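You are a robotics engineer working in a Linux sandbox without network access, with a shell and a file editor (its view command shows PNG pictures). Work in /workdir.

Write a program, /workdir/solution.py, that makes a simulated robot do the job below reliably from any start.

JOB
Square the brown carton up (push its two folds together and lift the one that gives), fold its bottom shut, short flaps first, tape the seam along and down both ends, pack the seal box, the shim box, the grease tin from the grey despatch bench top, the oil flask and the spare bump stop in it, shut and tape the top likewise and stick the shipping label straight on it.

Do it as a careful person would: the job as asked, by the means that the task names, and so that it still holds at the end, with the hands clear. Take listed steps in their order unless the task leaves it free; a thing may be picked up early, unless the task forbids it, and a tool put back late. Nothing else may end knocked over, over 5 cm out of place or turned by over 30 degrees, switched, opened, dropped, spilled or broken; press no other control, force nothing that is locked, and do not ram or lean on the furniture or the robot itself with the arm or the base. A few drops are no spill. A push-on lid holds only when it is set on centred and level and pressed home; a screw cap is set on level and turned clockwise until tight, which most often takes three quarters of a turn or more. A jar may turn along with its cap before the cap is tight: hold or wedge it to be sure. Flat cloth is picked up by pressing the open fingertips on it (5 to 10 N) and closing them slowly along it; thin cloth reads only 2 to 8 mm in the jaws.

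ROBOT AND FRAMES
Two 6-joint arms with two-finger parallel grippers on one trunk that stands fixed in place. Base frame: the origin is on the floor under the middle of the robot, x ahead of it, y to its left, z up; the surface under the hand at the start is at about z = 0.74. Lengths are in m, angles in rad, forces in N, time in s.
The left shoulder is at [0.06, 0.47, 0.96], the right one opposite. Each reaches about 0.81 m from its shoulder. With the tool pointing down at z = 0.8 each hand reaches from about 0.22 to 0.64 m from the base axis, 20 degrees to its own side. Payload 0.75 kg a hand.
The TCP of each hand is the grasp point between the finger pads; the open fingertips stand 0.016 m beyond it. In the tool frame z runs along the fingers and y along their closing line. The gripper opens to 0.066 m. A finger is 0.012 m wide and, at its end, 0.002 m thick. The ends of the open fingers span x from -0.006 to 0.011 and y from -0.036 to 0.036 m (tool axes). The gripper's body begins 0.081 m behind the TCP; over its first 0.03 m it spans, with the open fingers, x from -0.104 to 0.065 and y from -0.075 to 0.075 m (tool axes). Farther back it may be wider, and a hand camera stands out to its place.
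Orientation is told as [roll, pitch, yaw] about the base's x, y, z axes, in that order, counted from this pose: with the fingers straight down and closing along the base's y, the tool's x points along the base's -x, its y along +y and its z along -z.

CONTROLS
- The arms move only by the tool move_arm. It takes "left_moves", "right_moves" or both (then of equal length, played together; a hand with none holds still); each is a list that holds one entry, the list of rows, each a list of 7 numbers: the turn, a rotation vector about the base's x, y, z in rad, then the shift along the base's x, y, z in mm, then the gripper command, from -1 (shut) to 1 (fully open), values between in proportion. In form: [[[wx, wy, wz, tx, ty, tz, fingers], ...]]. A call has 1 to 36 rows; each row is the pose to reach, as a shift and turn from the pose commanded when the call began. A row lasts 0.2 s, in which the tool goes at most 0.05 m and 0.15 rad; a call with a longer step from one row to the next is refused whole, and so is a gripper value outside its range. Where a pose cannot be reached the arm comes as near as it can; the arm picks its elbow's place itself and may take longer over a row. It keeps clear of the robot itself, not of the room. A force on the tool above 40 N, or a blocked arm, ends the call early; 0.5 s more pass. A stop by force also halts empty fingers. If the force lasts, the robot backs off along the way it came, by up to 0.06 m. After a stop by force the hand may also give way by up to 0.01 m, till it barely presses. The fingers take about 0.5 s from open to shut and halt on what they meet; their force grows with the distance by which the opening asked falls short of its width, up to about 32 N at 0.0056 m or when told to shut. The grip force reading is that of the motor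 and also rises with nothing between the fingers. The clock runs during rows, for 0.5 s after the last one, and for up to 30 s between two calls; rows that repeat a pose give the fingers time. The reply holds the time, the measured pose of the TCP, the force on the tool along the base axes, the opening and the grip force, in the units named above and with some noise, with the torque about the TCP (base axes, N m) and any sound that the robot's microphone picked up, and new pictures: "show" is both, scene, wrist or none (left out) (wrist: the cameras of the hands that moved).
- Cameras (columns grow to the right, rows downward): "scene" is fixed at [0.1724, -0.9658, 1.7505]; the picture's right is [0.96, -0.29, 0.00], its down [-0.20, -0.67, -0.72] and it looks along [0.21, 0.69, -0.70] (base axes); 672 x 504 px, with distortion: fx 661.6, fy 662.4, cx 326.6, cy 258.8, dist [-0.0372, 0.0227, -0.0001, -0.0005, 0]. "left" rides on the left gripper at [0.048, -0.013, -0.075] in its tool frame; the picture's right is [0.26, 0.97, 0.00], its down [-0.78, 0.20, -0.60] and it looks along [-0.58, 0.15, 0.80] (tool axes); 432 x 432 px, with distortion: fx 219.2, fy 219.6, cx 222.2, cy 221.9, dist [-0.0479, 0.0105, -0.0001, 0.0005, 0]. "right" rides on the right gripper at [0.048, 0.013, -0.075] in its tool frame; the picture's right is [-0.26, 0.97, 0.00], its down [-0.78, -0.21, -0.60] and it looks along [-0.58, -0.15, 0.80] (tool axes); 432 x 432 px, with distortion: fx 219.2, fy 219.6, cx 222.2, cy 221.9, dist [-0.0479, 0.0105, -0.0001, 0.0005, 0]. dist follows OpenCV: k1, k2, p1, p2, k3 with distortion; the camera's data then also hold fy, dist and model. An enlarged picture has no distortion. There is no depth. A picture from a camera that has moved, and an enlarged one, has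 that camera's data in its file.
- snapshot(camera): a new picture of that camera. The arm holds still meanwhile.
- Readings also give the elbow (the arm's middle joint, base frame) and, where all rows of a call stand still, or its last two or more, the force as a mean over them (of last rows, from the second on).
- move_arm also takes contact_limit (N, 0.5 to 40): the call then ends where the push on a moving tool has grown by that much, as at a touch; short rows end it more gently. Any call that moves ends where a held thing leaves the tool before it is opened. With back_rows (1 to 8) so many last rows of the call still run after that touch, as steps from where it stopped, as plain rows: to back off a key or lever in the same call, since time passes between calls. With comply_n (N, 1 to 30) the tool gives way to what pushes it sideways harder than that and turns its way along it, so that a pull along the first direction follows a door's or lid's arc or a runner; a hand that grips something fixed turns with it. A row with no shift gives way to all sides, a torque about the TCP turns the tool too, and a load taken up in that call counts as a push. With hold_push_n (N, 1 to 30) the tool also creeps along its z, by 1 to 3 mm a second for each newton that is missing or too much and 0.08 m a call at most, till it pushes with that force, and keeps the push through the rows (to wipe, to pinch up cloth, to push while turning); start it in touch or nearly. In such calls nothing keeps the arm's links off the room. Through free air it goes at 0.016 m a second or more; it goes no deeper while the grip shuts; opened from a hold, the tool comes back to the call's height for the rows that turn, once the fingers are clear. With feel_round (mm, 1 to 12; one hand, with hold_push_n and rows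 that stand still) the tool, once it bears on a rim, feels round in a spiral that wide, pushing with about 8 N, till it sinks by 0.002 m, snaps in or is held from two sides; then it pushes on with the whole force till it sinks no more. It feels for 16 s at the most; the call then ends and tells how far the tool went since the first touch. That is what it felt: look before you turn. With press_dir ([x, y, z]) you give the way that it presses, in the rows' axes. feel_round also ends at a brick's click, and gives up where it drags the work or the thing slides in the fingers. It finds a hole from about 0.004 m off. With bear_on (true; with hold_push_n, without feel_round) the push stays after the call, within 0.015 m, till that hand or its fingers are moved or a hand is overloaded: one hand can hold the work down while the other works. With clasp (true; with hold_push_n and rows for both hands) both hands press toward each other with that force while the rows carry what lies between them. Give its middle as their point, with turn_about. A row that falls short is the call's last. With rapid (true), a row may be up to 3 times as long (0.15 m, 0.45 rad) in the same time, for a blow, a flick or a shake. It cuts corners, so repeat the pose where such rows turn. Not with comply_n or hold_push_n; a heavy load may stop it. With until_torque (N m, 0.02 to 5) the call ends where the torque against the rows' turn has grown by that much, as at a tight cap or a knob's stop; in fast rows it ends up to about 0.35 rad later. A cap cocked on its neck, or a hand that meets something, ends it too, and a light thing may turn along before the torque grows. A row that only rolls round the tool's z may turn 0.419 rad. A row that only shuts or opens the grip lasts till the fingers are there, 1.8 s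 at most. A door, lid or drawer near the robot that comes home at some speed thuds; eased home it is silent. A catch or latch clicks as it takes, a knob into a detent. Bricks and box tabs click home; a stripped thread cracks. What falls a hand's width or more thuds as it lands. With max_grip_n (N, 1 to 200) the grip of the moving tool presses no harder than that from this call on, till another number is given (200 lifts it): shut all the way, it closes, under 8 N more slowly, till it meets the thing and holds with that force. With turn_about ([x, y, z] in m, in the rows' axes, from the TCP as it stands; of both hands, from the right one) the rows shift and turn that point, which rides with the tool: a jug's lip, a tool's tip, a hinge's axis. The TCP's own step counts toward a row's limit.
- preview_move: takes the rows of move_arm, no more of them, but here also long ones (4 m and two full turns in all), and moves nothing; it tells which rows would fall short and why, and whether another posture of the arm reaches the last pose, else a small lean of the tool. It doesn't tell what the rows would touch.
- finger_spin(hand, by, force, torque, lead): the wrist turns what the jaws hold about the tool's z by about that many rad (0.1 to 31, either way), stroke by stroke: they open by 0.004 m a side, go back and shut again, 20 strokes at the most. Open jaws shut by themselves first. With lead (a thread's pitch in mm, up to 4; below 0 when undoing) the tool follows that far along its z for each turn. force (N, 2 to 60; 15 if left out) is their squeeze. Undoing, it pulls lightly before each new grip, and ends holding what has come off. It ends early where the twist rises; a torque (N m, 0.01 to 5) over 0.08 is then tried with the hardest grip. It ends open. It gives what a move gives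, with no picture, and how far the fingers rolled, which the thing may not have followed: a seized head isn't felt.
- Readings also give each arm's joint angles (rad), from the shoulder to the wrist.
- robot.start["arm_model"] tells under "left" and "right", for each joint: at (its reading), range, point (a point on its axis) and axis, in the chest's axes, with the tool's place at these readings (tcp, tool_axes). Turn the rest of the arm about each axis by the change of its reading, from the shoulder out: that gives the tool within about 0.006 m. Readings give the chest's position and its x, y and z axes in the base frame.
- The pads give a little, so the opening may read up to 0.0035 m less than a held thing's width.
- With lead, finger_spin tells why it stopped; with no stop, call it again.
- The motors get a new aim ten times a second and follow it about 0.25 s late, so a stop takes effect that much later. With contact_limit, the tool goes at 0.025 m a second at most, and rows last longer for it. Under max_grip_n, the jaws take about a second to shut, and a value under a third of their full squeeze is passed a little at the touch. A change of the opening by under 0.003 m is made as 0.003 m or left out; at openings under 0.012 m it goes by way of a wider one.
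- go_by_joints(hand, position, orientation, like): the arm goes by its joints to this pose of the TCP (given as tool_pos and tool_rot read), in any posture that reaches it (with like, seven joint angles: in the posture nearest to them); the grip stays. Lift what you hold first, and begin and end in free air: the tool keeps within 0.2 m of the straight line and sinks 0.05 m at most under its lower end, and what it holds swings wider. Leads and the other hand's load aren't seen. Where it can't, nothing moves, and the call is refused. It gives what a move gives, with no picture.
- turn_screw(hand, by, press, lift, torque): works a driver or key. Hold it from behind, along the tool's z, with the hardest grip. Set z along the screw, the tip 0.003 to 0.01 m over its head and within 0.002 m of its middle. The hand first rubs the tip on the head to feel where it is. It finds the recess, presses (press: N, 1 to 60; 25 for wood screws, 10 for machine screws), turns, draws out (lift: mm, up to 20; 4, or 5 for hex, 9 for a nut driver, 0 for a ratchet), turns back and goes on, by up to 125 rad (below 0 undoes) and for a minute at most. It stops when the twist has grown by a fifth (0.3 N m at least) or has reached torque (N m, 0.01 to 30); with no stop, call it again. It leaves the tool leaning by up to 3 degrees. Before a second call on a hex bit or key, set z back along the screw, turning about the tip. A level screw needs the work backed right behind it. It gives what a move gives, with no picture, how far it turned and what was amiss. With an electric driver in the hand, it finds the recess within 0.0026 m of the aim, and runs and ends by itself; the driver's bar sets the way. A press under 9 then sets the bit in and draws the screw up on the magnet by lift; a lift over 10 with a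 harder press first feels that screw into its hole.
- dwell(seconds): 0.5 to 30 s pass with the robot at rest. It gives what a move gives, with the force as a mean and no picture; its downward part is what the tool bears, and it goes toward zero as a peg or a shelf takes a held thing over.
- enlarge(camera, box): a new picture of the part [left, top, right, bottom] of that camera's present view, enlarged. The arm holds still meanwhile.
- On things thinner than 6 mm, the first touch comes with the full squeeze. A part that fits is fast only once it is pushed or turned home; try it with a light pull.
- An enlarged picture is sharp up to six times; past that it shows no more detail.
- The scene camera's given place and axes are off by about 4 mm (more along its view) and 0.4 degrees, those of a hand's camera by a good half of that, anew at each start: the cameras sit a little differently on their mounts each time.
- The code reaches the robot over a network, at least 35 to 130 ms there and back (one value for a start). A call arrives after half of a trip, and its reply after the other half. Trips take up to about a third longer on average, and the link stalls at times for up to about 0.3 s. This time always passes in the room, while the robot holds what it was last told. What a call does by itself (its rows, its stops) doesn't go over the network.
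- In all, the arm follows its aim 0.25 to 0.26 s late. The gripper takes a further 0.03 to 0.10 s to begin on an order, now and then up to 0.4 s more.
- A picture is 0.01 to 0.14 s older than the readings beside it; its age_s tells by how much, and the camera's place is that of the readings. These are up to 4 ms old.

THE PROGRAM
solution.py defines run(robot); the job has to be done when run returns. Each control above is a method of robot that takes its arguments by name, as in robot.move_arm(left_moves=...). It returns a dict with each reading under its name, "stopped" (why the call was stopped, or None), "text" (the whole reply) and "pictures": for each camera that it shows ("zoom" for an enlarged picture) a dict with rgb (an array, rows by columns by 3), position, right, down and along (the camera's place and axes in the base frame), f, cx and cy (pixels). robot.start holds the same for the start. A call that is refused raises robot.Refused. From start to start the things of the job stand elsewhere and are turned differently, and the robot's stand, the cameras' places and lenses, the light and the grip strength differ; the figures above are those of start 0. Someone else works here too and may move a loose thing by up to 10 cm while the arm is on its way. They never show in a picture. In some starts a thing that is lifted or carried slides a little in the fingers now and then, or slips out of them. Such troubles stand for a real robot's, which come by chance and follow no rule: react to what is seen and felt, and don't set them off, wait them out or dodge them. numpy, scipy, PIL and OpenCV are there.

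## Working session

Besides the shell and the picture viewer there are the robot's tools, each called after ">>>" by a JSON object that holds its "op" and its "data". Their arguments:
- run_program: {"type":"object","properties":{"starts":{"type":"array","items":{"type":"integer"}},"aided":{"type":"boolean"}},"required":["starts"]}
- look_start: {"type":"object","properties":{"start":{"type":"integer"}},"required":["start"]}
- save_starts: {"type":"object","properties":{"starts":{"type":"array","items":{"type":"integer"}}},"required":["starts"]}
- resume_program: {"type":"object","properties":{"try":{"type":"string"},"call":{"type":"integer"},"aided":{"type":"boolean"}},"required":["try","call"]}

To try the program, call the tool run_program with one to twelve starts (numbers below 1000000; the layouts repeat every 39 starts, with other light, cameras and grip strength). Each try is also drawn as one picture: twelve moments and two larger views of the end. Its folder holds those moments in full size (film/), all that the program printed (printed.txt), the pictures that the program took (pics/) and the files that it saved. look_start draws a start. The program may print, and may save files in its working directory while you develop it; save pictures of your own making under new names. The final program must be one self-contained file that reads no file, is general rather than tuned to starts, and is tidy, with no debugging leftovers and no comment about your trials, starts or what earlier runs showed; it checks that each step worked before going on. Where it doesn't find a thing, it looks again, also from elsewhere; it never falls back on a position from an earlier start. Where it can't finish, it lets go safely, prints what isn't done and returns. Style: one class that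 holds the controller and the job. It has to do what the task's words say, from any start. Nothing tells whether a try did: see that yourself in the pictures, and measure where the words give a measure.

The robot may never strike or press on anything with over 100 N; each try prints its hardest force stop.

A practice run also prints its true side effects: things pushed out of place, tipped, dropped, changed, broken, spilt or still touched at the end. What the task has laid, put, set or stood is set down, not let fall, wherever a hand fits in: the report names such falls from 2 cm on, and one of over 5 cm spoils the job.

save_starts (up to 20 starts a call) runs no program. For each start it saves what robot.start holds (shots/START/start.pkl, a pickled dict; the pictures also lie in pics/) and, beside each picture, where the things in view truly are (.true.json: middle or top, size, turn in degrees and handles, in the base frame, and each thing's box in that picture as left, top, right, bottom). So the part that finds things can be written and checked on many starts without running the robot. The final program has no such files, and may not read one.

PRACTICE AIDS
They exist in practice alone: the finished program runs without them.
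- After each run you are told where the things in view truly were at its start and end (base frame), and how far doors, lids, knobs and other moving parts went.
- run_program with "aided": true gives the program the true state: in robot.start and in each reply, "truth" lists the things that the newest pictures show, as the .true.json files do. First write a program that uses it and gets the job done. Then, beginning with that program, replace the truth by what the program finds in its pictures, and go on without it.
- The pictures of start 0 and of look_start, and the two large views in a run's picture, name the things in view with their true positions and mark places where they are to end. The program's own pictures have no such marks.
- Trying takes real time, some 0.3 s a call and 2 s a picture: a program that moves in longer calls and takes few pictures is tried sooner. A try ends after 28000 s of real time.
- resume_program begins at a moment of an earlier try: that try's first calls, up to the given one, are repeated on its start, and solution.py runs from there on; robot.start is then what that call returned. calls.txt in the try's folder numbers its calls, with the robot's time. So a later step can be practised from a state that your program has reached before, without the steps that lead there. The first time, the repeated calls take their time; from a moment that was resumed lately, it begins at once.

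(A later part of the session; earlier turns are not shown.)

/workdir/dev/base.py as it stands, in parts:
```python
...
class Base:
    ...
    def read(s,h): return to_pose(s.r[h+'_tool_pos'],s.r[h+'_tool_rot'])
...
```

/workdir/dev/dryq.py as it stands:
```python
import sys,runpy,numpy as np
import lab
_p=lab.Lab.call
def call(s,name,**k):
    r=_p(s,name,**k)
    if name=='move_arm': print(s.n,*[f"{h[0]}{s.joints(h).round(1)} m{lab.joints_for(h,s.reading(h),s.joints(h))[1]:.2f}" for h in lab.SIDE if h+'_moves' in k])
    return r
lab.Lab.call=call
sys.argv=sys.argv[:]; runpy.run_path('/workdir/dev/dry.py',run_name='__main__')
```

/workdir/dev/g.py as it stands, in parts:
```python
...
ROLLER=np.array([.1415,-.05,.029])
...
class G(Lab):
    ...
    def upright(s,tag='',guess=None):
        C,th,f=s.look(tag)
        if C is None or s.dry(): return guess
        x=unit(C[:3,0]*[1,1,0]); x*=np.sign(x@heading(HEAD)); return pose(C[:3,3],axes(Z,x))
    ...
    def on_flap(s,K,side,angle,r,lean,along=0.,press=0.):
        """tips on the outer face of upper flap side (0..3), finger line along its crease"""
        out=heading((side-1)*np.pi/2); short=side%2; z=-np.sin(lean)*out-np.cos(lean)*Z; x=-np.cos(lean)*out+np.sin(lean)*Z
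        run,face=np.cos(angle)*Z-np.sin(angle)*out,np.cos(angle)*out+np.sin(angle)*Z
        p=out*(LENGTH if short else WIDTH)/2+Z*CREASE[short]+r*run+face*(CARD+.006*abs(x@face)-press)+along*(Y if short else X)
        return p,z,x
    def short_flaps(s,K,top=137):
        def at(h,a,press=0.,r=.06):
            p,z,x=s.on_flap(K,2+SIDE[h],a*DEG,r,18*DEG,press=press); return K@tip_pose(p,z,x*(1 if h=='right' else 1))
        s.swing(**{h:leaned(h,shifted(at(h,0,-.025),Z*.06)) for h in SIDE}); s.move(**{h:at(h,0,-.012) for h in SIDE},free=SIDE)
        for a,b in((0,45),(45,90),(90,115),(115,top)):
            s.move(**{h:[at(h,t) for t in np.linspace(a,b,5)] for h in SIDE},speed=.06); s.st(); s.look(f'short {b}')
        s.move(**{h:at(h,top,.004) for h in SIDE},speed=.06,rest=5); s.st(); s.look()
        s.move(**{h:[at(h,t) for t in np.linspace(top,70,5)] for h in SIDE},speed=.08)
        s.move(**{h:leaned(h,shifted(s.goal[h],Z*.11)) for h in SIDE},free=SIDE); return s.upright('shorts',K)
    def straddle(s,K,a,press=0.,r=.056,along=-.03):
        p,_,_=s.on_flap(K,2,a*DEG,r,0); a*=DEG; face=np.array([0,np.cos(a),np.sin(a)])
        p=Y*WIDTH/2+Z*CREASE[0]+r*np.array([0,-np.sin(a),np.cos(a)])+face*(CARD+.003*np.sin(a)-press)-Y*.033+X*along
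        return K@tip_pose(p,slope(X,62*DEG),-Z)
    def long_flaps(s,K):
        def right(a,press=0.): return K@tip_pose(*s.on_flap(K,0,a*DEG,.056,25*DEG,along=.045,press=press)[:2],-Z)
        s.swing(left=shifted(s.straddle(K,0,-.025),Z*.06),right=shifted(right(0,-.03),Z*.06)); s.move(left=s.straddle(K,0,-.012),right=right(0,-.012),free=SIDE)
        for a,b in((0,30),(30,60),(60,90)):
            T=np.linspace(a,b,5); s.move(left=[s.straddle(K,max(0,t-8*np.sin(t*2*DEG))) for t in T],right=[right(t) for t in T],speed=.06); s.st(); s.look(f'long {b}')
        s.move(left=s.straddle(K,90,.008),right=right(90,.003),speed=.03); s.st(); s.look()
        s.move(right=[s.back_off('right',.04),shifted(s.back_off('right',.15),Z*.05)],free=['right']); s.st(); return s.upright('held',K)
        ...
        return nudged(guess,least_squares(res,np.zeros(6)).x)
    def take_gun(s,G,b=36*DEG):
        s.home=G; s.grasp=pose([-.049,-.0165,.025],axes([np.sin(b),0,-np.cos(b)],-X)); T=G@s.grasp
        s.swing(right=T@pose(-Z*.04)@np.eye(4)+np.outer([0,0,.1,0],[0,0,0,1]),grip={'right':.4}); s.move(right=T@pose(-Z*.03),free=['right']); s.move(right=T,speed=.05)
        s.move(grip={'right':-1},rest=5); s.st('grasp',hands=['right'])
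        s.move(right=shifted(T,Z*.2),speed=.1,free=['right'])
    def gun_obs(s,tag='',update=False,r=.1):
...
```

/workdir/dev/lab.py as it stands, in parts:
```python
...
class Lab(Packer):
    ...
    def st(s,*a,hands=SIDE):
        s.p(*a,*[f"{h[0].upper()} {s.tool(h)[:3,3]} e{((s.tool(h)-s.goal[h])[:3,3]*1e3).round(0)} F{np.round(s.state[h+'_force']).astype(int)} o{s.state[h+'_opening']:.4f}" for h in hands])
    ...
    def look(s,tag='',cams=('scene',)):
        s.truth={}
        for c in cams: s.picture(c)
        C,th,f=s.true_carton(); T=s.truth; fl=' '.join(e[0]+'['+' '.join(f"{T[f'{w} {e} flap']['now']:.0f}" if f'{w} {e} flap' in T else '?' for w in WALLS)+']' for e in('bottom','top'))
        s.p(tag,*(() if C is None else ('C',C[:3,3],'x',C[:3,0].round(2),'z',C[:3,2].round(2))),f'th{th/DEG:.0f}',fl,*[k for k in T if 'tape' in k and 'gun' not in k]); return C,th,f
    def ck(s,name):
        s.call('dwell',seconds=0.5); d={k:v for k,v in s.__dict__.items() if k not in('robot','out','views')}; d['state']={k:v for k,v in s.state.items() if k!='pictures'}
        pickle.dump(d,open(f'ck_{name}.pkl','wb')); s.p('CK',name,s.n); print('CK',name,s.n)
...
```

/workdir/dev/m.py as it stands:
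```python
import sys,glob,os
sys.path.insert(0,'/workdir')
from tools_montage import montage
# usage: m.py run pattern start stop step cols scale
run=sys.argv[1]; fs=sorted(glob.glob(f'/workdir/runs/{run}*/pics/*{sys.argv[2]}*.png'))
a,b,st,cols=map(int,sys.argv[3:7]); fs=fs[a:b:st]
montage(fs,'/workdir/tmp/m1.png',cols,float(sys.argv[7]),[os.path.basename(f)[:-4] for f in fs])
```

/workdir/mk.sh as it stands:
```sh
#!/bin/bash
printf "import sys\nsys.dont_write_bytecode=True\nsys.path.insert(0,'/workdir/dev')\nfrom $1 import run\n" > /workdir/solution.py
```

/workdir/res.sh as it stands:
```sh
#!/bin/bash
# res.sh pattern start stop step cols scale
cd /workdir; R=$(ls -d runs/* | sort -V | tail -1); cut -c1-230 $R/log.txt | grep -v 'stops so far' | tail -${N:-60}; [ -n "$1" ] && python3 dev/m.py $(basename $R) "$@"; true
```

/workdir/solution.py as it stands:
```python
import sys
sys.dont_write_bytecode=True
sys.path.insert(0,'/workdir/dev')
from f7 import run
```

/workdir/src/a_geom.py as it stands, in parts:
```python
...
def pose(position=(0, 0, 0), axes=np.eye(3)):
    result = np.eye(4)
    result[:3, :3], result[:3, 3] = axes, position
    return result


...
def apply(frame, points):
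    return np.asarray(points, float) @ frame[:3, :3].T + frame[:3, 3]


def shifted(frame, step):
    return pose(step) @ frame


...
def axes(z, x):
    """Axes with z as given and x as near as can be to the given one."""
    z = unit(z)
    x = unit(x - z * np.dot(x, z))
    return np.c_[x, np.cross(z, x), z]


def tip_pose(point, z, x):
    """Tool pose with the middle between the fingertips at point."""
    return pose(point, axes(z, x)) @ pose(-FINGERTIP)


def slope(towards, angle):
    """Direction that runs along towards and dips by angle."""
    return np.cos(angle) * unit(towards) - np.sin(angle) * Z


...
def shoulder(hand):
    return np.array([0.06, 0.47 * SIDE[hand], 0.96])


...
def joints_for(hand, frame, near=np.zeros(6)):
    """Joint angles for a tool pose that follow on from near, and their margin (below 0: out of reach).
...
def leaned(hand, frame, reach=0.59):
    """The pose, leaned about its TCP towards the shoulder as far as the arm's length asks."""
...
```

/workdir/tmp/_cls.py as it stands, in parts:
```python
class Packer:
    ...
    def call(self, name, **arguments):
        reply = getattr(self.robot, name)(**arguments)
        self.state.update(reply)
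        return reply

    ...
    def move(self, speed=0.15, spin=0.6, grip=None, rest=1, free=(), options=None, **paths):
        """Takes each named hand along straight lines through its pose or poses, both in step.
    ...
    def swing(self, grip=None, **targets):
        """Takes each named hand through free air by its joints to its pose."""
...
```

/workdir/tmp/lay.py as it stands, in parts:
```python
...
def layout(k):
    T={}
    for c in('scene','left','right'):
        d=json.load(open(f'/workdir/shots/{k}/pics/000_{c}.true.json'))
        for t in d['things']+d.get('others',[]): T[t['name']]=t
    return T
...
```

```bash
cd /workdir; N=110 ./res.sh
```

```text
[3 7] down L [0.371 0.078 0.756] e[ 1. -2. -0.] F[-5  6  4] o0.0661 R [ 0.371 -0.382  0.76 ] e[ 1. -1.  1.] F[-3  0  4] o0.0661
[4 9] push L [0.375 0.066 0.755] e[5. 8. 0.] F[-9 16  8] o0.0661 R [ 0.376 -0.37   0.759] e[  6. -13.   0.] F[  5 -11  -6] o0.0661
[5 9]  C [ 0.37  -0.151  0.747] x [-0.01 -1.    0.  ] z [-1.    0.01  0.  ] th2 b[? ? ? 0] t[0 -0 0 0]
[6 10] L [0.378 0.069 0.756] e[ 8. 10.  0.] F[ 6  0 -4] o0.0661 R [ 0.376 -0.365  0.772] e[  6. -15.  -1.] F[  5 -10  -8] o0.0661
[7 10] 6 C [ 0.375 -0.147  0.752] x [-0.01 -1.    0.02] z [-1.    0.01  0.  ] th4 b[? ? ? 0] t[0 -0 0 0]
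[8 11] L [0.38  0.071 0.756] e[10. 11.  1.] F[ 5  2 -2] o0.0661 R [ 0.377 -0.36   0.79 ] e[  7. -17.  -1.] F[  5 -11  -8] o0.0661
[9 11] 12 C [ 0.376 -0.144  0.761] x [-0.01 -1.   -0.  ] z [-1.    0.01  0.  ] th12 b[? ? ? 0] t[0 -0 0 0]
[10 13] L [0.38  0.072 0.756] e[10. 12.  0.] F[ 4  2 -3] o0.0661 R [ 0.378 -0.353  0.814] e[  8. -16.   1.] F[  6 -10  -5] o0.0661
[11 13] 20 C [ 0.376 -0.14   0.774] x [-0.02 -1.    0.  ] z [-1.    0.02  0.  ] th20 b[? ? ? 0] t[0 -0 0 0]
[12 14] L [0.381 0.072 0.756] e[11. 13.  0.] F[ 4  2 -4] o0.0661 R [ 0.377 -0.339  0.843] e[  7. -15.   2.] F[-1 -9 -2] o0.0661
[13 14] 30 C [ 0.376 -0.133  0.788] x [-0.02 -1.   -0.  ] z [-1.    0.02  0.  ] th31 b[? ? 0 0] t[0 -0 0 0]
[14 16] L [0.38  0.071 0.756] e[10. 10.  1.] F[ 8 -2 -4] o0.0661 R [ 0.374 -0.314  0.877] e[ 4. -7.  1.] F[ 0 -4 -4] o0.0661
[15 16] 45 C [ 0.377 -0.122  0.807] x [-0.01 -1.   -0.01] z [-1.    0.01  0.  ] th47 b[? ? 0 0] t[0 -0 0 0]
[16 18] L [0.379 0.069 0.756] e[9. 6. 2.] F[4 1 0] o0.0661 R [ 0.375 -0.28   0.905] e[ 5. -5.  2.] F[ 0 -4 -2] o0.0661
[17 18] 60 C [ 0.376 -0.107  0.821] x [-0.01 -1.   -0.02] z [-1.    0.01 -0.  ] th63 b[? ? 0 0] t[0 -0 0 0]
[18 20] L [0.378 0.066 0.757] e[8. 3. 4.] F[ 3 -1 12] o0.0661 R [ 0.374 -0.238  0.923] e[ 4. -4.  3.] F[ 2 -2 -3] o0.0661
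[19 20] 75 C [ 0.375 -0.088  0.831] x [-0.01 -1.   -0.04] z [-1.    0.01 -0.  ] th80 b[? -0 0 0] t[? -0 ? 0]
[22 24] released C [ 0.375 -0.147  0.773] x [-0.   -1.   -0.03] z [-1.  0.  0.] th20 b[0 ? ? 0] t[-0 ? ? 0]
[25 30] hooked L [0.374 0.071 0.758] e[4. 1. 4.] F[ 4 -1 -4] o0.0661 R [ 0.377 -0.314  0.808] e[ 5. -7.  1.] F[-7 -6  4] o0.0661
[26 30]  C [ 0.376 -0.144  0.775] x [ 0.   -1.   -0.04] z [-1. -0. -0.] th21 b[? -0 0 0] t[? -0 0 ?]
[27 34] L [0.377 0.075 0.758] e[7. 5. 3.] F[ 3  2 -3] o0.0661 R [ 0.381 -0.139  0.919] e[ 8.  2. 12.] F[-6 -7 10] o0.0661
[28 34] 92 C [ 0.379 -0.049  0.832] x [ 0.01 -1.   -0.04] z [-1.   -0.01  0.  ] th102 b[? -0 ? 0] t[? -0 0 0]
[29 36] L [0.371 0.212 0.935] e[1. 0. 1.] F[ 1 -1 -6] o0.0661 R [ 0.38  -0.138  0.916] e[8. 3. 9.] F[-3 -3  6] o0.0661
[30 36] alone C [ 0.378 -0.048  0.828] x [ 0.01 -1.    0.  ] z [-1.   -0.01 -0.  ] th100 b[? -0 0 0] t[? -0 0 ?]
[31 40] L [0.372 0.212 0.937] e[ 2. -0.  2.] F[ 1 -1 -5] o0.0661 R [ 0.384 -0.031  0.875] e[12. -5. 22.] F[-14 -23  24] o0.0661
[32 40] 137 C [0.386 0.027 0.804] x [-0.02 -1.    0.  ] z [-1.    0.02 -0.  ] th135 b[0 -0 0 ?] t[? -0 -10 ?]
[35 44] free C [ 0.377 -0.055  0.827] x [-0.07 -1.   -0.  ] z [-1.    0.07  0.  ] th78 b[? -0 0 0] t[? -0 -1 ?]
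[36 45] CK squared 36
[39 52] text ['stopped in row 3 (right hand): the force on the tool passed its limit at 45 N (the readings are from after the stop); the commanded pose is now the measured one']
[40 54] clasp L [0.373 0.09  0.856] e[ 4. -3.  3.] F[-3  7 -2] o0.0661 R [ 0.353 -0.193  0.878] e[3. 4. 1.] F[-4 -6  3] o0.0661
[41 58] L [0.424 0.081 0.923] e[10.  1.  9.] F[-5  8  4] o0.0661 R [ 0.4   -0.195  0.916] e[ 4. -1.  2.] F[-6 -6  3] o0.0661
[42 58] stood C [ 0.372 -0.053  0.9  ] x [-0.2  -0.98 -0.02] z [-0.01 -0.02  1.  ] th100 b[? -0 0 0] t[? -0 ? 3]
[43 60] L [0.424 0.082 0.902] e[10.  2. 10.] F[-5  8  3] o0.0661 R [ 0.401 -0.195  0.895] e[ 5. -1.  3.] F[-7 -5  4] o0.0661
[44 60] down C [ 0.373 -0.053  0.88 ] x [-0.19 -0.98 -0.02] z [-0.01 -0.02  1.  ] th100 b[? -0 0 0] t[? -0 ? 3]
[45 61] L [0.418 0.101 0.903] e[ 2. -6. 11.] F[ 7 -5 -7] o0.0661 R [ 0.396 -0.216  0.896] e[2. 5. 3.] F[ 6  1 -8] o0.0661
[47 62] stood C [ 0.37  -0.054  0.876] x [-0.17 -0.99 -0.  ] z [-0. -0.  1.] th96 b[1 -0 0 0] t[? ? ? 3]
[48 64] CK stood 48
[52 74] clasp L [0.396 0.079 0.916] e[4. 2. 0.] F[-7  8  1] o0.0661 R [ 0.351 -0.186  0.914] e[ 3. -0. -2.] F[-7 -8  2] o0.0661
[53 76] L [ 0.234 -0.025  0.929] e[ -6. -13.  -1.] F[-5 13 -1] o0.0661 R [ 0.457 -0.177  0.93 ] e[ 7.  1. -0.] F[-10  -8  -1] o0.0661
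[54 76] carried C [ 0.347 -0.098  0.876] x [ 0.78 -0.63  0.  ] z [-0.  0.  1.] th90 b[1 -0 0 0] t[? -0 ? 3]
[55 78] L [ 0.233 -0.027  0.911] e[ -7. -14.  -4.] F[-4  5  3] o0.0661 R [ 0.456 -0.177  0.913] e[ 6.  0. -1.] F[ 7 -2  4] o0.0661
[56 78] down C [ 0.347 -0.098  0.876] x [ 0.78 -0.62 -0.  ] z [-0. -0.  1.] th90 b[1 -0 ? 0] t[? -0 ? 3]
[57 79] L [ 0.224 -0.01   0.915] e[  6. -14.   0.] F[  2 -12  -3] o0.0661 R [ 0.465 -0.18   0.915] e[-6. 14.  0.] F[-14  -6  -2] o0.0661
[59 81] carried C [ 0.345 -0.095  0.876] x [ 0.79 -0.61  0.  ] z [-0.  0.  1.] th89 b[1 -0 0 0] t[? -0 ? ?]
[60 82] CK placed 60
[63 91] L [ 0.264 -0.043  0.987] e[-10.  -3.   3.] F[-6  8  0] o0.0661 R [ 0.427 -0.16   0.986] e[ 12. -11.   2.] F[17  6  4] o0.0661
[64 91] short 45 C [ 0.346 -0.095  0.876] x [ 0.8 -0.6  0. ] z [-0.  0.  1.] th88 b[1 34 0 38] t[? -0 ? ?]
[65 93] L [ 0.284 -0.057  0.948] e[-7. -3.  5.] F[-1 -3  8] o0.0658 R [ 0.406 -0.141  0.946] e[ 8. -6.  3.] F[4 0 8] o0.0658
[66 93] short 90 C [ 0.345 -0.093  0.876] x [ 0.79 -0.61  0.  ] z [-0.  0.  1.] th88 b[1 85 0 81] t[? -0 ? ?]
[67 94] L [ 0.284 -0.056  0.924] e[-5. -4.  5.] F[ 0 -4  7] o0.0658 R [ 0.404 -0.139  0.923] e[ 4. -2.  4.] F[2 1 8] o0.0661
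[68 94] short 115 C [ 0.346 -0.092  0.876] x [ 0.79 -0.61  0.  ] z [-0.  0.  1.] th88 b[1 111 0 107] t[? -0 ? ?]
[69 95] L [ 0.285 -0.047  0.908] e[ 4. -1.  8.] F[  6 -13   1] o0.0661 R [ 0.404 -0.137  0.901] e[-4.  7.  1.] F[0 2 6] o0.0661
[70 95] short 137 C [ 0.347 -0.092  0.876] x [ 0.79 -0.61  0.  ] z [-0. -0.  1.] th89 b[1 128 ? 125] t[? -0 ? 3]
[71 97] L [ 0.285 -0.045  0.905] e[ 6. -1.  8.] F[  6 -13   2] o0.0661 R [ 0.405 -0.139  0.897] e[-5.  7. -0.] F[-6 -3  4] o0.0661
[72 97]  C [ 0.347 -0.092  0.876] x [ 0.79 -0.61 -0.  ] z [ 0. -0.  1.] th89 b[1 132 ? 128] t[? -0 ? 3]
[75 101] shorts C [ 0.347 -0.092  0.876] x [ 0.79 -0.61  0.  ] z [-0.  0.  1.] th89 b[1 73 0 70] t[? -0 ? ?]
[76 102] CK shorts 76
[79 110] L [ 0.366 -0.027  0.998] e[25. 16.  2.] F[-3 18 -1] o0.0661 R [ 0.344 -0.178  0.993] e[ 2. -5. -2.] F[ -9 -13  -1] o0.0658
[80 110] long 30 C [ 0.379 -0.088  0.876] x [ 0.88 -0.47 -0.  ] z [ 0. -0.  1.] th90 b[7 73 8 70] t[-0 ? ? ?]
[81 112] L [ 0.391 -0.023  0.996] e[65. 39. 16.] F[ 0 28  8] o0.0661 R [ 0.358 -0.168  0.967] e[  1. -15.  -7.] F[-18 -24   4] o0.0658
[82 112] long 60 C [ 0.399 -0.081  0.876] x [ 0.86 -0.52 -0.  ] z [ 0. -0.  1.] th90 b[7 73 8 71] t[-2 ? ? ?]
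[83 113] text ['stopped in row 4 (left hand): the arm was blocked (hand on something outside); the commanded pose is now the measured one']
[83 113] L [ 0.405 -0.019  0.991] e[0. 0. 0.] F[-4  9 -5] o0.0661 R [ 0.359 -0.167  0.944] e[0. 0. 0.] F[-1 -1 -5] o0.0661
[84 113] long 90 C [ 0.406 -0.08   0.877] x [ 0.84 -0.54 -0.  ] z [-0.   -0.01  1.  ] th90 b[2 73 3 70] t[-1 ? ? ?]
[85 117] text ['stopped in row 18 (left hand): the arm was blocked (hand on something outside); the commanded pose is now the measured one']
[85 117] L [ 0.411 -0.016  0.989] e[0. 0. 0.] F[-1  6 -3] o0.0661 R [ 0.365 -0.162  0.95 ] e[0. 0. 0.] F[-3 -3 -1] o0.0661
[86 117]  C [ 0.412 -0.077  0.876] x [ 0.84 -0.54 -0.  ] z [0. 0. 1.] th90 b[2 73 4 70] t[-1 ? ? ?]
[87 119] L [ 0.41  -0.018  0.989] e[-1. -1.  0.] F[-2  4 -1] o0.0661 R [ 0.328 -0.206  1.148] e[1. 1. 9.] F[ 1  2 -5] o0.0661
[88 119] held C [ 0.41  -0.079  0.876] x [ 0.85 -0.53 -0.  ] z [-0. -0.  1.] th88 b[2 73 2 70] t[? ? 1 ?]
[89 120] CK longs 89
[93 128] grasp R [ 0.351 -0.52   0.765] e[-1. -2.  0.] F[-1  0  4] o0.0217
[97 136] up roller [0.166 0.001 0.119] slip [-1. -0. -2.  2. -2. -1.] L [ 0.41  -0.018  0.989] e[-2. -2.  0.] F[0 2 0] o0.0661 R [ 0.571 -0.17   1.189] e[-0.  4. -0.] F[-12  -4 -11] o0.0217
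[98 137] CK gun 98
```

View /workdir/runs/030_start21/film.png

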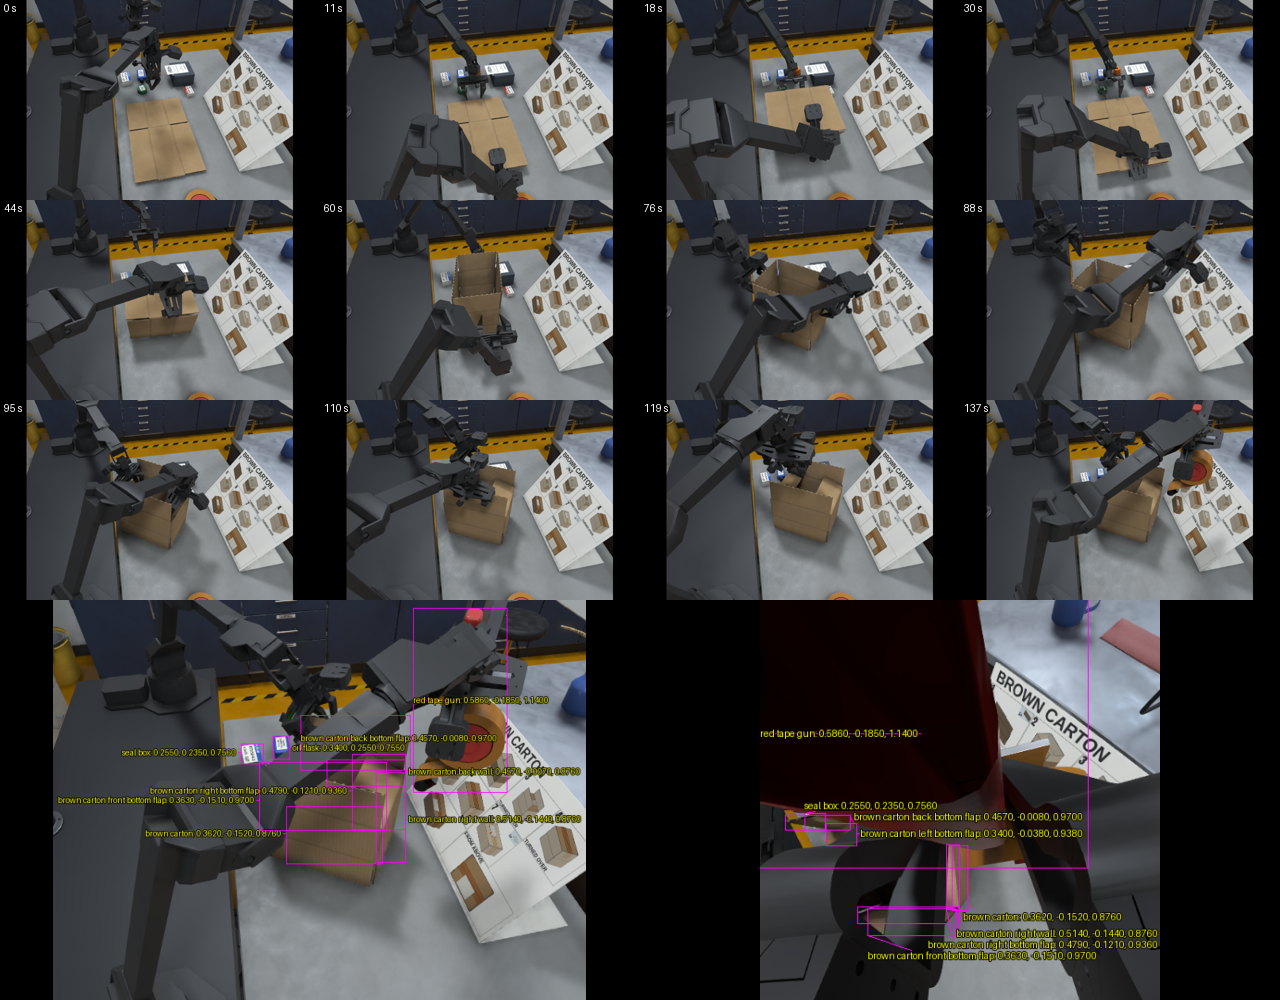

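```bash
cd /workdir; cat > dev/f8.py <<'E'
from g import *
def run(robot):
    s=G(robot,resume=('030','shorts')); K=s.K
    def at(h,a,press=0.,r=.06):
        p,z,x=s.on_flap(K,2+SIDE[h],a*DEG,r,18*DEG,press=press); return K@tip_pose(p,z,x)
    s.look('start'); s.call('dwell',seconds=10); s.look('10 s later')
    s.move(**{h:at(h,70,-.012) for h in SIDE},free=SIDE)
    for top,wait in((120,10),(137,5),(137,15),(150,1),(150,10)):
        s.move(**{h:[at(h,t,0,np.interp(t,[100,150],[.06,.068])) for t in np.linspace(70,top,8)] for h in SIDE},speed=.08); s.st(); s.look(f'top {top}')
        s.call('dwell',seconds=wait); s.look(f'wait {wait}')
        s.move(**{h:[at(h,t) for t in np.linspace(top,60,5)] for h in SIDE},speed=.1,free=SIDE); s.look('released'); s.call('dwell',seconds=5); s.look('5 s later')
E
./mk.sh f8; cd dev; python3 dry.py f8 030 shorts | tail
```

```text
dry ok 122.3
```

>>> {"op": "resume_program", "data": {"try": "030_start21", "call": 76, "aided": true}}

```text
start 21: the program ran to its end; ended at 206 s after 44 calls; force stops 1, the hardest at 45 N; side effects: none; picture: runs/031_start21/film.png
truly, at the start (base frame, m): brown carton middle [0.37, -0.065, 0.742], turned -90.0 degrees; seal box middle [0.255, 0.235, 0.756], turned -87.0 degrees; brown carton inside top [0.325, -0.065, 0.828], turned -90.0 degrees; shim box middle [0.565, 0.08, 0.751], turned 93.0 degrees; grease tin middle [0.33, 0.135, 0.753], turned -80.0 degrees; oil flask middle [0.34, 0.243, 0.755], turned -93.0 degrees; spare bump stop middle [0.433, 0.264, 0.76], turned -16.0 degrees; shipping label middle [0.525, 0.195, 0.815], turned -90.0 degrees; brown carton left wall middle [0.37, -0.03, 0.749], turned to 2.0 degrees (shut 90.0, open 0.0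); brown carton left bottom flap middle [0.28, -0.03, 0.749], turned to 0.0 degrees (shut 90.0, open 0.0); brown carton front bottom flap middle [0.276, -0.065, 0.742], turned to 0.0 degrees (shut 90.0, open 0.0); brown carton left top flap middle [0.46, -0.03, 0.749], turned to 0.0 degrees (shut 90.0, open 0.0); brown carton front top flap middle [0.464, -0.065, 0.742], turned to 0.0 degrees (shut 90.0, open 0.0); brown carton back wall middle [0.37, -0.235, 0.752], turned to 178.0 degrees (shut 90.0, open 0.0); brown carton back bottom flap middle [0.276, -0.235, 0.752], turned to 0.0 degrees (shut 90.0, open 0.0); brown carton back top flap middle [0.464, -0.235, 0.752], turned to 0.0 degrees (shut 90.0, open 0.0)
truly, at the end (base frame, m): brown carton middle [0.292, -0.16, 0.876], turned -37.0 degrees; seal box middle [0.255, 0.235, 0.756], turned -87.0 degrees; brown carton inside top [0.344, -0.09, 0.921], turned -37.0 degrees; shim box middle [0.565, 0.08, 0.751], turned 93.0 degrees; grease tin middle [0.331, 0.141, 0.753], turned -80.0 degrees; oil flask middle [0.34, 0.255, 0.755], turned -93.0 degrees; spare bump stop middle [0.433, 0.264, 0.76], turned -16.0 degrees; shipping label middle [0.525, 0.195, 0.815], turned -90.0 degrees; brown carton right bottom flap middle [0.409, -0.138, 0.926], turned to 86.2 degrees (shut 90.0, open 0.0); brown carton left bottom flap middle [0.283, -0.045, 0.926], turned to 85.9 degrees (shut 90.0, open 0.0); brown carton right wall middle [0.443, -0.165, 0.876], turned to 88.7 degrees (shut 90.0, open 0.0); brown carton left wall middle [0.249, -0.018, 0.876], turned to 88.7 degrees (shut 90.0, open 0.0); brown carton front bottom flap middle [0.293, -0.159, 0.97], turned to 1.1 degrees (shut 90.0, open 0.0); brown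 carton back bottom flap middle [0.4, -0.023, 0.97], turned to 0.0 degrees (shut 90.0, open 0.0); brown carton back wall middle [0.4, -0.023, 0.876], turned to 91.3 degrees (shut 90.0, open 0.0); brown carton right top flap middle [0.443, -0.165, 0.787], turned to -0.0 degrees (shut 90.0, open 0.0)
truly, parts that move: brown carton left wall turns from 90 (shut) to 0 (open) degrees: 2 at the start, 2 to 135 on the way, 88.7 at the end; brown carton left bottom flap turns from 90 (shut) to 0 (open) degrees: 0 at the start, 0 to 141.5 on the way, 85.9 at the end; brown carton front bottom flap turns from 90 (shut) to 0 (open) degrees: 0 at the start, 0 to 1.2 on the way, 1.1 at the end; brown carton left top flap turns from 90 (shut) to 0 (open) degrees: 0 at the start, 0 to 2.8 on the way, 2.8 at the end; brown carton front top flap turns from 90 (shut) to 0 (open) degrees: 0 at the start, 0 to 0 on the way, -0 at the end; brown carton back wall turns from 90 (shut) to 0 (open) degrees: 178 at the start, 45 to 178 on the way, 91.3 at the end; brown carton back bottom flap turns from 90 (shut) to 0 (open) degrees: 0 at the start, 0 to 0 on the way, 0 at the end; brown carton back top flap turns from 90 (shut) to 0 (open) degrees: 0 at the start, -10.1 to 0 on the way, -1.2 at the end
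```

```bash
cd /workdir; N=110 ./res.sh
```

```text
[77 102] start C [ 0.347 -0.092  0.876] x [ 0.79 -0.61  0.  ] z [-0.  0.  1.] th89 b[1 73 0 70] t[? -0 ? ?]
[79 113] 10 s later C [ 0.347 -0.092  0.876] x [ 0.79 -0.61  0.  ] z [-0.  0.  1.] th89 b[1 73 0 70] t[? -0 ? ?]
[81 116] L [ 0.293 -0.051  0.915] e[ 0. -1.  3.] F[ 0 -1  7] o0.0661 R [ 0.403 -0.133  0.917] e[1. 1. 4.] F[1 0 5] o0.0661
[82 116] top 120 C [ 0.347 -0.092  0.876] x [ 0.79 -0.61 -0.  ] z [ 0. -0.  1.] th88 b[1 114 0 115] t[? ? ? 3]
[84 126] wait 10 C [ 0.347 -0.092  0.876] x [ 0.79 -0.61 -0.  ] z [ 0. -0.  1.] th88 b[1 115 0 117] t[? ? ? 3]
[86 128] released C [ 0.347 -0.092  0.876] x [ 0.79 -0.61 -0.  ] z [ 0. -0.  1.] th89 b[1 73 0 70] t[? ? ? 3]
[88 134] 5 s later C [ 0.347 -0.092  0.876] x [ 0.79 -0.61 -0.  ] z [ 0. -0.  1.] th89 b[1 73 0 70] t[? ? ? 3]
[89 136] L [ 0.291 -0.047  0.9  ] e[ 4. -1.  4.] F[  5 -15   1] o0.0661 R [ 0.402 -0.134  0.895] e[-5.  4.  0.] F[-1  2  5] o0.0661
[90 136] top 137 C [ 0.346 -0.092  0.876] x [ 0.79 -0.61 -0.  ] z [ 0. -0.  1.] th89 b[? 130 0 129] t[? -0 ? 3]
[92 141] wait 5 C [ 0.346 -0.092  0.876] x [ 0.79 -0.61 -0.  ] z [ 0. -0.  1.] th89 b[? 131 0 129] t[? -0 ? 3]
[94 143] released C [ 0.347 -0.092  0.876] x [ 0.79 -0.61  0.  ] z [-0.  0.  1.] th89 b[1 78 0 77] t[? -0 ? ?]
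[96 149] 5 s later C [ 0.347 -0.092  0.876] x [ 0.79 -0.61  0.  ] z [-0.  0.  1.] th89 b[1 78 0 77] t[? -0 ? ?]
[97 151] L [ 0.29  -0.045  0.896] e[3. 1. 1.] F[  7 -14   1] o0.0661 R [ 0.404 -0.132  0.897] e[-3.  6.  1.] F[0 3 6] o0.0661
[98 151] top 137 C [ 0.347 -0.092  0.876] x [ 0.8 -0.6 -0. ] z [-0. -0.  1.] th88 b[? 130 0 132] t[? -0 ? 3]
[100 167] wait 15 C [ 0.347 -0.092  0.876] x [ 0.8  -0.61 -0.  ] z [ 0. -0.  1.] th88 b[? 132 0 131] t[? -0 ? 3]
[102 168] released C [ 0.347 -0.092  0.876] x [ 0.8 -0.6 -0. ] z [ 0. -0.  1.] th88 b[1 80 0 80] t[? ? ? 3]
[104 174] 5 s later C [ 0.347 -0.092  0.876] x [ 0.8 -0.6  0. ] z [-0.  0.  1.] th88 b[1 80 0 80] t[? -0 ? ?]
[105 176] L [ 0.285 -0.04   0.887] e[6. 0. 4.] F[  8 -14   1] o0.0658 R [ 0.41  -0.138  0.884] e[-5.  6.  1.] F[1 4 6] o0.0661
[106 176] top 150 C [ 0.346 -0.091  0.876] x [ 0.8 -0.6  0. ] z [-0. -0.  1.] th88 b[? 142 0 141] t[? -0 ? 3]
[108 178] wait 1 C [ 0.346 -0.091  0.876] x [ 0.8 -0.6  0. ] z [-0. -0.  1.] th89 b[? 142 0 141] t[? -0 ? 3]
[110 180] released C [ 0.346 -0.091  0.876] x [ 0.8 -0.6  0. ] z [-0.  0.  1.] th89 b[1 84 0 84] t[? -0 ? ?]
[112 185] 5 s later C [ 0.346 -0.091  0.876] x [ 0.8 -0.6  0. ] z [-0.  0.  1.] th89 b[1 84 0 84] t[? -0 ? ?]
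[113 188] L [ 0.285 -0.041  0.887] e[ 5. -1.  4.] F[  6 -14   1] o0.0658 R [ 0.41  -0.139  0.886] e[-5.  5.  2.] F[-2  0  4] o0.0661
[114 188] top 150 C [ 0.346 -0.092  0.876] x [ 0.8 -0.6  0. ] z [-0. -0.  1.] th88 b[? 142 0 142] t[? -0 ? 3]
[116 198] wait 10 C [ 0.346 -0.091  0.876] x [ 0.8 -0.6  0. ] z [-0. -0.  1.] th89 b[? 142 0 141] t[? -0 ? 3]
[118 200] released C [ 0.346 -0.092  0.876] x [ 0.8 -0.6  0. ] z [-0.  0.  1.] th89 b[1 86 0 86] t[? -0 ? ?]
[120 206] 5 s later C [ 0.346 -0.092  0.876] x [ 0.8 -0.6  0. ] z [-0.  0.  1.] th89 b[1 86 0 86] t[? -0 ? ?]
```

```bash
cd /workdir/dev; cat > /workdir/tmp/gp.py <<'E'
import sys; sys.path.insert(0,'/workdir/dev')
from g import *
b=36*DEG; grasp=pose([-.049,-.0165,.025],axes([np.sin(b),0,-np.cos(b)],-X))
def gun(K,x,z,gamma):
    R=axes(-Y,slope(X,-gamma*DEG)); return K@pose(np.array([x,0,z])-R@ROLLER,R)@grasp
for head,c in((-38,(.345,-.095)),(-25,(.36,-.095)),(-50,(.345,-.095))):
  K=pose([*c,TABLE+.136],rot(Z*head*DEG)); print(head,c)
  for g in(-110,-95,-85,-70,-55,-40,-25):
    row=[]
    for x,z in((.136,0),(.136,.066),(.06,.066),(0,.066),(-.06,.066),(-.136,.066),(-.136,0)):
        q,m=joints_for('right',gun(K,x,z,g)); k=np.argmin(np.r_[np.minimum(q-JOINT_LOW,JOINT_HIGH-q),10*(0.603-np.linalg.norm(apply(gun(K,x,z,g),-.2*Z)-shoulder('right')))])
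        row.append(f'{m:5.2f}(J{k+1} {q[3]:4.1f} {q[4]:3.1f} {q[5]:4.1f})')
    print(g,*row)
E
python3 /workdir/tmp/gp.py
```

```text
-38 (0.345, -0.095)
-110  0.70(J5  1.0 0.9  2.1)  0.75(J6  0.9 1.0  2.3)  0.66(J5  0.9 0.9  2.4)  0.54(J5  0.8 0.7  2.5)  0.37(J6  0.7 0.6  2.7) -0.01(J6  0.4 0.5  3.1)  0.09(J5  0.7 0.3  2.7)
-95  0.46(J5  0.9 0.7  2.1)  0.61(J5  0.7 0.8  2.3)  0.48(J5  0.5 0.7  2.6)  0.22(J6  0.3 0.6  2.8) -0.07(J6  0.1 0.6 -3.1)  0.37(J6 -0.3 0.6 -2.7)  0.18(J5 -0.4 0.4 -2.5)
-85  0.28(J5  0.6 0.5  2.2)  0.47(J5  0.5 0.7  2.5)  0.24(J6  0.2 0.6  2.8) -0.09(J6 -0.1 0.6 -3.1)  0.24(J6 -0.4 0.6 -2.8)  0.53(J5 -0.6 0.7 -2.5)  0.36(J5 -0.8 0.6 -2.3)
-70  0.10(J5 -0.2 0.3  2.9)  0.19(J6 -0.1 0.5  2.9)  0.06(J6 -0.5 0.6 -3.0)  0.33(J6 -0.7 0.7 -2.7)  0.50(J6 -0.8 0.8 -2.5)  0.64(J6 -0.9 1.0 -2.4)  0.63(J5 -1.0 0.8 -2.2)
-55  0.22(J5 -1.2 0.4 -2.4)  0.20(J6 -0.9 0.5 -2.8)  0.43(J6 -1.0 0.7 -2.6)  0.54(J6 -1.0 0.9 -2.5)  0.60(J6 -1.1 1.0 -2.4)  0.63(J6 -1.1 1.2 -2.4)  0.83(J6 -1.1 1.1 -2.2)
-40  0.50(J5 -1.6 0.7 -2.1)  0.52(J5 -1.4 0.7 -2.5)  0.61(J6 -1.3 0.9 -2.4)  0.63(J6 -1.3 1.1 -2.4)  0.61(J6 -1.2 1.2 -2.4)  0.56(J6 -1.2 1.3 -2.5)  0.74(J2 -1.3 1.3 -2.3)
-25  0.78(J5 -1.8 1.0 -2.0)  0.75(J6 -1.6 0.9 -2.3)  0.70(J6 -1.5 1.1 -2.4)  0.65(J6 -1.5 1.2 -2.4)  0.59(J6 -1.4 1.3 -2.5)  0.48(J6 -1.3 1.4 -2.6)  0.53(J2 -1.4 1.4 -2.4)
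-25 (0.36, -0.095)
-110  0.72(J2  1.0 1.1  2.1)  0.44(J7  0.9 1.3  2.3)  0.78(J6  0.9 1.1  2.3)  0.75(J6  0.9 1.0  2.3)  0.66(J5  0.9 0.9  2.4)  0.50(J5  0.8 0.7  2.5)  0.37(J5  1.1 0.6  2.2)
-95  0.69(J5  0.9 0.9  2.0)  0.80(J7  0.8 1.0  2.2)  0.69(J5  0.7 0.9  2.3)  0.58(J5  0.7 0.8  2.4)  0.48(J5  0.5 0.7  2.6)  0.14(J6  0.3 0.6  2.9)  0.18(J5  0.4 0.4  2.7)
-85  0.51(J5  0.8 0.7  1.9)  0.66(J5  0.7 0.9  2.1)  0.54(J5  0.6 0.7  2.3)  0.45(J5  0.4 0.6  2.5)  0.25(J6  0.2 0.6  2.8)  0.01(J6 -0.2 0.6 -3.0)  0.11(J6 -0.3 0.4 -2.9)
-70  0.20(J5  0.6 0.4  2.0)  0.38(J5  0.4 0.6  2.2)  0.32(J5  0.1 0.5  2.6)  0.10(J6 -0.2 0.5  3.0)  0.07(J6 -0.5 0.6 -3.0)  0.39(J6 -0.7 0.7 -2.7)  0.37(J5 -0.9 0.6 -2.4)
-55 -0.07(J5 -0.6 0.1  3.0)  0.14(J5 -0.2 0.3  2.7) -0.01(J6 -0.7 0.4 -3.1)  0.27(J6 -0.9 0.6 -2.8)  0.44(J6 -1.0 0.7 -2.6)  0.57(J6 -1.1 0.9 -2.5)  0.62(J5 -1.2 0.8 -2.2)
-40  0.19(J5 -1.9 0.4 -2.0)  0.17(J5 -1.4 0.4 -2.6)  0.40(J5 -1.4 0.6 -2.5)  0.57(J5 -1.3 0.8 -2.5)  0.62(J6 -1.3 0.9 -2.4)  0.63(J6 -1.3 1.1 -2.4)  0.85(J5 -1.4 1.0 -2.2)
-25  0.56(J5 -2.2 0.8 -1.9)  0.45(J5 -1.9 0.7 -2.2)  0.65(J5 -1.7 0.8 -2.3)  0.74(J6 -1.6 1.0 -2.3)  0.70(J6 -1.5 1.1 -2.3)  0.65(J6 -1.4 1.3 -2.4)  0.80(J2 -1.5 1.2 -2.2)
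-50 (0.345, -0.095)
-110  0.50(J5  1.1 0.7  2.1)  0.62(J5  0.9 0.8  2.4)  0.46(J5  0.8 0.7  2.6)  0.21(J6  0.6 0.5  2.8) -0.02(J6  0.3 0.5 -3.1)  0.24(J5 -0.2 0.4 -2.5)  0.03(J5 -0.3 0.2 -2.4)
-95  0.27(J5  0.7 0.5  2.4)  0.42(J6  0.5 0.7  2.6)  0.02(J6  0.2 0.6  3.0)  0.17(J6 -0.1 0.6 -2.9)  0.41(J5 -0.4 0.6 -2.6)  0.52(J5 -0.6 0.7 -2.3)  0.35(J5 -0.8 0.6 -2.0)
-85  0.16(J5  0.1 0.4  2.9)  0.13(J6  0.1 0.6  2.9)  0.13(J6 -0.3 0.6 -2.9)  0.43(J6 -0.5 0.7 -2.6)  0.57(J5 -0.6 0.8 -2.4)  0.71(J5 -0.7 0.9 -2.3)  0.56(J5 -0.9 0.8 -2.0)
-70  0.25(J5 -0.8 0.4 -2.6)  0.18(J6 -0.6 0.6 -2.9)  0.46(J6 -0.8 0.8 -2.6)  0.60(J6 -0.8 0.9 -2.4)  0.69(J6 -0.9 1.0 -2.4)  0.72(J6 -0.9 1.2 -2.3)  0.84(J5 -1.0 1.0 -2.1)
-55  0.50(J5 -1.2 0.7 -2.3)  0.49(J6 -1.0 0.8 -2.6)  0.60(J6 -1.1 1.0 -2.5)  0.64(J6 -1.1 1.1 -2.4)  0.64(J6 -1.1 1.2 -2.4)  0.49(J7 -1.0 1.4 -2.5)  0.72(J2 -1.1 1.3 -2.3)
-40  0.74(J5 -1.5 0.9 -2.2)  0.64(J6 -1.3 1.0 -2.4)  0.64(J6 -1.3 1.1 -2.4)  0.61(J6 -1.2 1.3 -2.4)  0.56(J6 -1.2 1.4 -2.5)  0.20(J7 -1.2 1.5 -2.7)  0.40(J7 -1.2 1.4 -2.5)
-25  0.91(J2 -1.6 1.2 -2.1)  0.70(J6 -1.5 1.2 -2.4)  0.63(J6 -1.4 1.3 -2.4)  0.56(J6 -1.4 1.4 -2.5)  0.45(J6 -1.3 1.5 -2.6) -0.02(J7 -1.3 1.7 -3.0)  0.10(J7 -1.3 1.6 -2.7)
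```

```bash
cd /workdir/dev; cat ../tmp/lay.py | head -30; cat > /workdir/tmp/gp2.py <<'E'
import sys; sys.path.insert(0,'/workdir/dev'); sys.path.insert(0,'/workdir/tmp')
from g import *
from lay import layout
for k in range(39):
    t=layout(k).get('red tape gun')
    if not t: print(k,None); continue
    Gp=pose([*t['centre'][:2],TABLE],rot(Z*t['yaw']*DEG)); row=[]
    for b in(15,40):
        b*=DEG; q,m=joints_for('right',Gp@pose([-.04,-.0165,.025],axes([np.sin(b),0,-np.cos(b)],X))); row.append(f'{m:5.2f} {q.round(1)}')
    print(k,t['centre'][:2],t['yaw'],*row)
b=41*DEG; grasp=pose([-.04,-.0165,.025],axes([np.sin(b),0,-np.cos(b)],X))
def gun(K,x,z,gamma):
    R=axes(-Y,slope(X,-gamma*DEG)); return K@pose(np.array([x,0,z])-R@ROLLER,R)@grasp
for head,c in((-38,(.345,-.095)),):
  K=pose([*c,TABLE+.136],rot(Z*head*DEG)); print(head,c)
  for g in(-110,-95,-85,-70,-55,-40,-25):
    row=[]
    for x,z in((.136,0),(.136,.066),(.06,.066),(0,.066),(-.06,.066),(-.136,.066),(-.136,0)):
        q,m=joints_for('right',gun(K,x,z,g)); k=np.argmin(np.r_[np.minimum(q-JOINT_LOW,JOINT_HIGH-q),10*(0.603-np.linalg.norm(apply(gun(K,x,z,g),-.2*Z)-shoulder('right')))])
        row.append(f'{m:5.2f}(J{k+1} {q[3]:4.1f} {q[4]:3.1f} {q[5]:4.1f})')
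    print(g,*row)
E
python3 /workdir/tmp/gp2.py
```

```text
import sys; sys.path.insert(0,'/workdir/dev')
from cart import *
def layout(k):
    T={}
    for c in('scene','left','right'):
        d=json.load(open(f'/workdir/shots/{k}/pics/000_{c}.true.json'))
        for t in d['things']+d.get('others',[]): T[t['name']]=t
    return T
if __name__=='__main__':
    d=json.load(open('/workdir/shots/3/pics/000_scene.true.json')); print(d.keys(), [t['name'] for k in d if isinstance(d[k],list) for t in d[k] if isinstance(t,dict)])
    import collections; print(collections.Counter(n for k in range(39) for n in layout(k)))
0 None
1 None
2 None
3 None
4 None
5 None
6 None
7 None
8 None
9 None
10 None
11 None
12 None
13 None
14 None
15 None
16 [0.422, -0.688] 23.0  0.42 [-0.8  0.5  1.9  0.4  0.6  1.6]  0.55 [-1.   0.6  2.   1.2  0.8  0.8]
17 None
18 None
19 None
20 None
21 None
22 None
23 None
24 None
25 None
26 None
27 None
28 None
29 None
30 None
31 None
32 None
33 None
34 None
35 None
36 None
37 None
38 None
-38 (0.345, -0.095)
-110  0.75(J5  0.9 0.9 -1.0)  0.88(J5  0.8 1.1 -0.8)  0.73(J5  0.8 0.9 -0.7)  0.62(J5  0.7 0.8 -0.6)  0.50(J5  0.6 0.7 -0.4)  0.39(J5  0.4 0.6 -0.1)  0.19(J5  0.6 0.4 -0.3)
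-95  0.51(J5  0.7 0.7 -0.9)  0.68(J5  0.6 0.9 -0.7)  0.57(J5  0.5 0.8 -0.5)  0.50(J5  0.3 0.7 -0.3)  0.47(J5  0.1 0.7  0.0)  0.49(J5 -0.2 0.7  0.4)  0.27(J5 -0.3 0.5  0.5)
-85  0.35(J5  0.5 0.6 -0.7)  0.55(J5  0.4 0.8 -0.6)  0.49(J5  0.1 0.7 -0.3)  0.49(J5 -0.1 0.7  0.0)  0.52(J5 -0.3 0.7  0.3)  0.62(J5 -0.5 0.8  0.6)  0.43(J5 -0.6 0.6  0.7)
-70  0.20(J5 -0.2 0.4 -0.1)  0.42(J5 -0.2 0.6 -0.2)  0.49(J5 -0.4 0.7  0.1)  0.58(J5 -0.6 0.8  0.4)  0.69(J5 -0.7 0.9  0.5)  0.83(J5 -0.8 1.0  0.7)  0.69(J5 -0.9 0.9  0.9)
-55  0.31(J5 -1.1 0.5  0.6)  0.44(J5 -0.8 0.6  0.2)  0.61(J5 -0.9 0.8  0.5)  0.75(J5 -1.0 0.9  0.6)  0.88(J5 -1.0 1.1  0.6)  0.95(J2 -1.0 1.2  0.7)  0.91(J2 -1.1 1.1  0.9)
-40  0.56(J5 -1.5 0.8  0.9)  0.60(J5 -1.3 0.8  0.6)  0.79(J5 -1.2 1.0  0.6)  0.92(J5 -1.2 1.1  0.7)  0.95(J2 -1.2 1.2  0.7)  0.75(J7 -1.1 1.4  0.6)  0.71(J2 -1.2 1.3  0.8)
-25  0.82(J5 -1.7 1.0  1.0)  0.81(J5 -1.6 1.0  0.8)  0.97(J5 -1.4 1.2  0.7)  0.90(J2 -1.4 1.3  0.7)  0.77(J2 -1.3 1.4  0.6)  0.57(J2 -1.3 1.5  0.5)  0.50(J2 -1.3 1.5  0.7)
```

```bash
cd /workdir; python3 - <<'E'
import re
s=open('dev/g.py').read()
s=s.replace("def take_gun(s,G,b=36*DEG):","def take_gun(s,G,b=40*DEG):").replace("s.grasp=pose([-.049,-.0165,.025],axes([np.sin(b),0,-np.cos(b)],-X))","s.grasp=pose([-.042,-.0165,.025],axes([np.sin(b),0,-np.cos(b)],X))")
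a=s.index("    def short_flaps"); b=s.index("    def straddle")
s=s[:a]+'''    def short_flaps(s,K,top=155,begin=0):
        def at(h,a,press=0.):
            p,z,x=s.on_flap(K,2+SIDE[h],a*DEG,np.interp(a,[100,150],[.06,.068]),18*DEG,press=press); return K@tip_pose(p,z,x)
        if not begin: s.swing(**{h:leaned(h,shifted(at(h,0,-.025),Z*.06)) for h in SIDE})
        s.move(**{h:at(h,begin,-.012) for h in SIDE},free=SIDE)
        s.move(**{h:[at(h,t) for t in np.linspace(begin,top,16)] for h in SIDE},speed=.06,rest=20); s.st(); s.look(f'short {top}')
        s.move(**{h:[at(h,t) for t in np.linspace(top,70,8)] for h in SIDE},speed=.08)
        s.move(**{h:leaned(h,shifted(s.goal[h],Z*.11)) for h in SIDE},free=SIDE); return s.upright('shorts',K)
'''+s[b:]
open('dev/g.py','w').write(s)
E
cat > dev/f8.py <<'E'
from g import *
def run(robot):
    s=G(robot,resume=('030','shorts'))
    s.K=s.short_flaps(s.K,begin=70); s.ck('shorts')
    s.K=s.long_flaps(s.K); s.ck('longs')
    s.take_gun(pose([0.399,-0.498,0.74],rot(Z*5*DEG))); s.gun_obs('lifted')
    s.swing(right=s.gun(s.K,.17,.12,-85)); s.gun_obs('up',True); s.look('',['left','right']); s.ck('gun')
E
./mk.sh f8; cd dev; python3 dryq.py f8 030 shorts | tail -12
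```

```text
90 l[ 1.2  0.6  1.2 -0.3  1.   0.7] m0.64 r[ 0.8  0.1  1.9  0.1  0.7 -0.2] m0.53
92 l[ 1.2  0.6  1.2 -0.3  0.9  0.7] m0.63 r[ 0.8  0.1  1.9  0.1  0.7 -0.2] m0.52
94 r[ 0.8 -0.2  1.6  0.1  1.3 -0.2] m0.88
CK longs 96
97 r[-0.4 -0.3  2.8  1.6  0.3  1.2] m0.13
98 r[-0.4  0.2  2.8  2.6  0.6  0.1] m0.34
99 r[-0.3  0.4  2.7  2.7  0.7  0. ] m0.35
100 r[-0.3  0.4  2.7  2.7  0.7  0. ] m0.35
101 r[-0.3 -0.5  2.5  0.6  0.6  2.3] m0.35
104 r[ 0.4  0.   1.4  0.4  0.9 -0.7] m0.69
CK gun 108
dry ok 149.5
```

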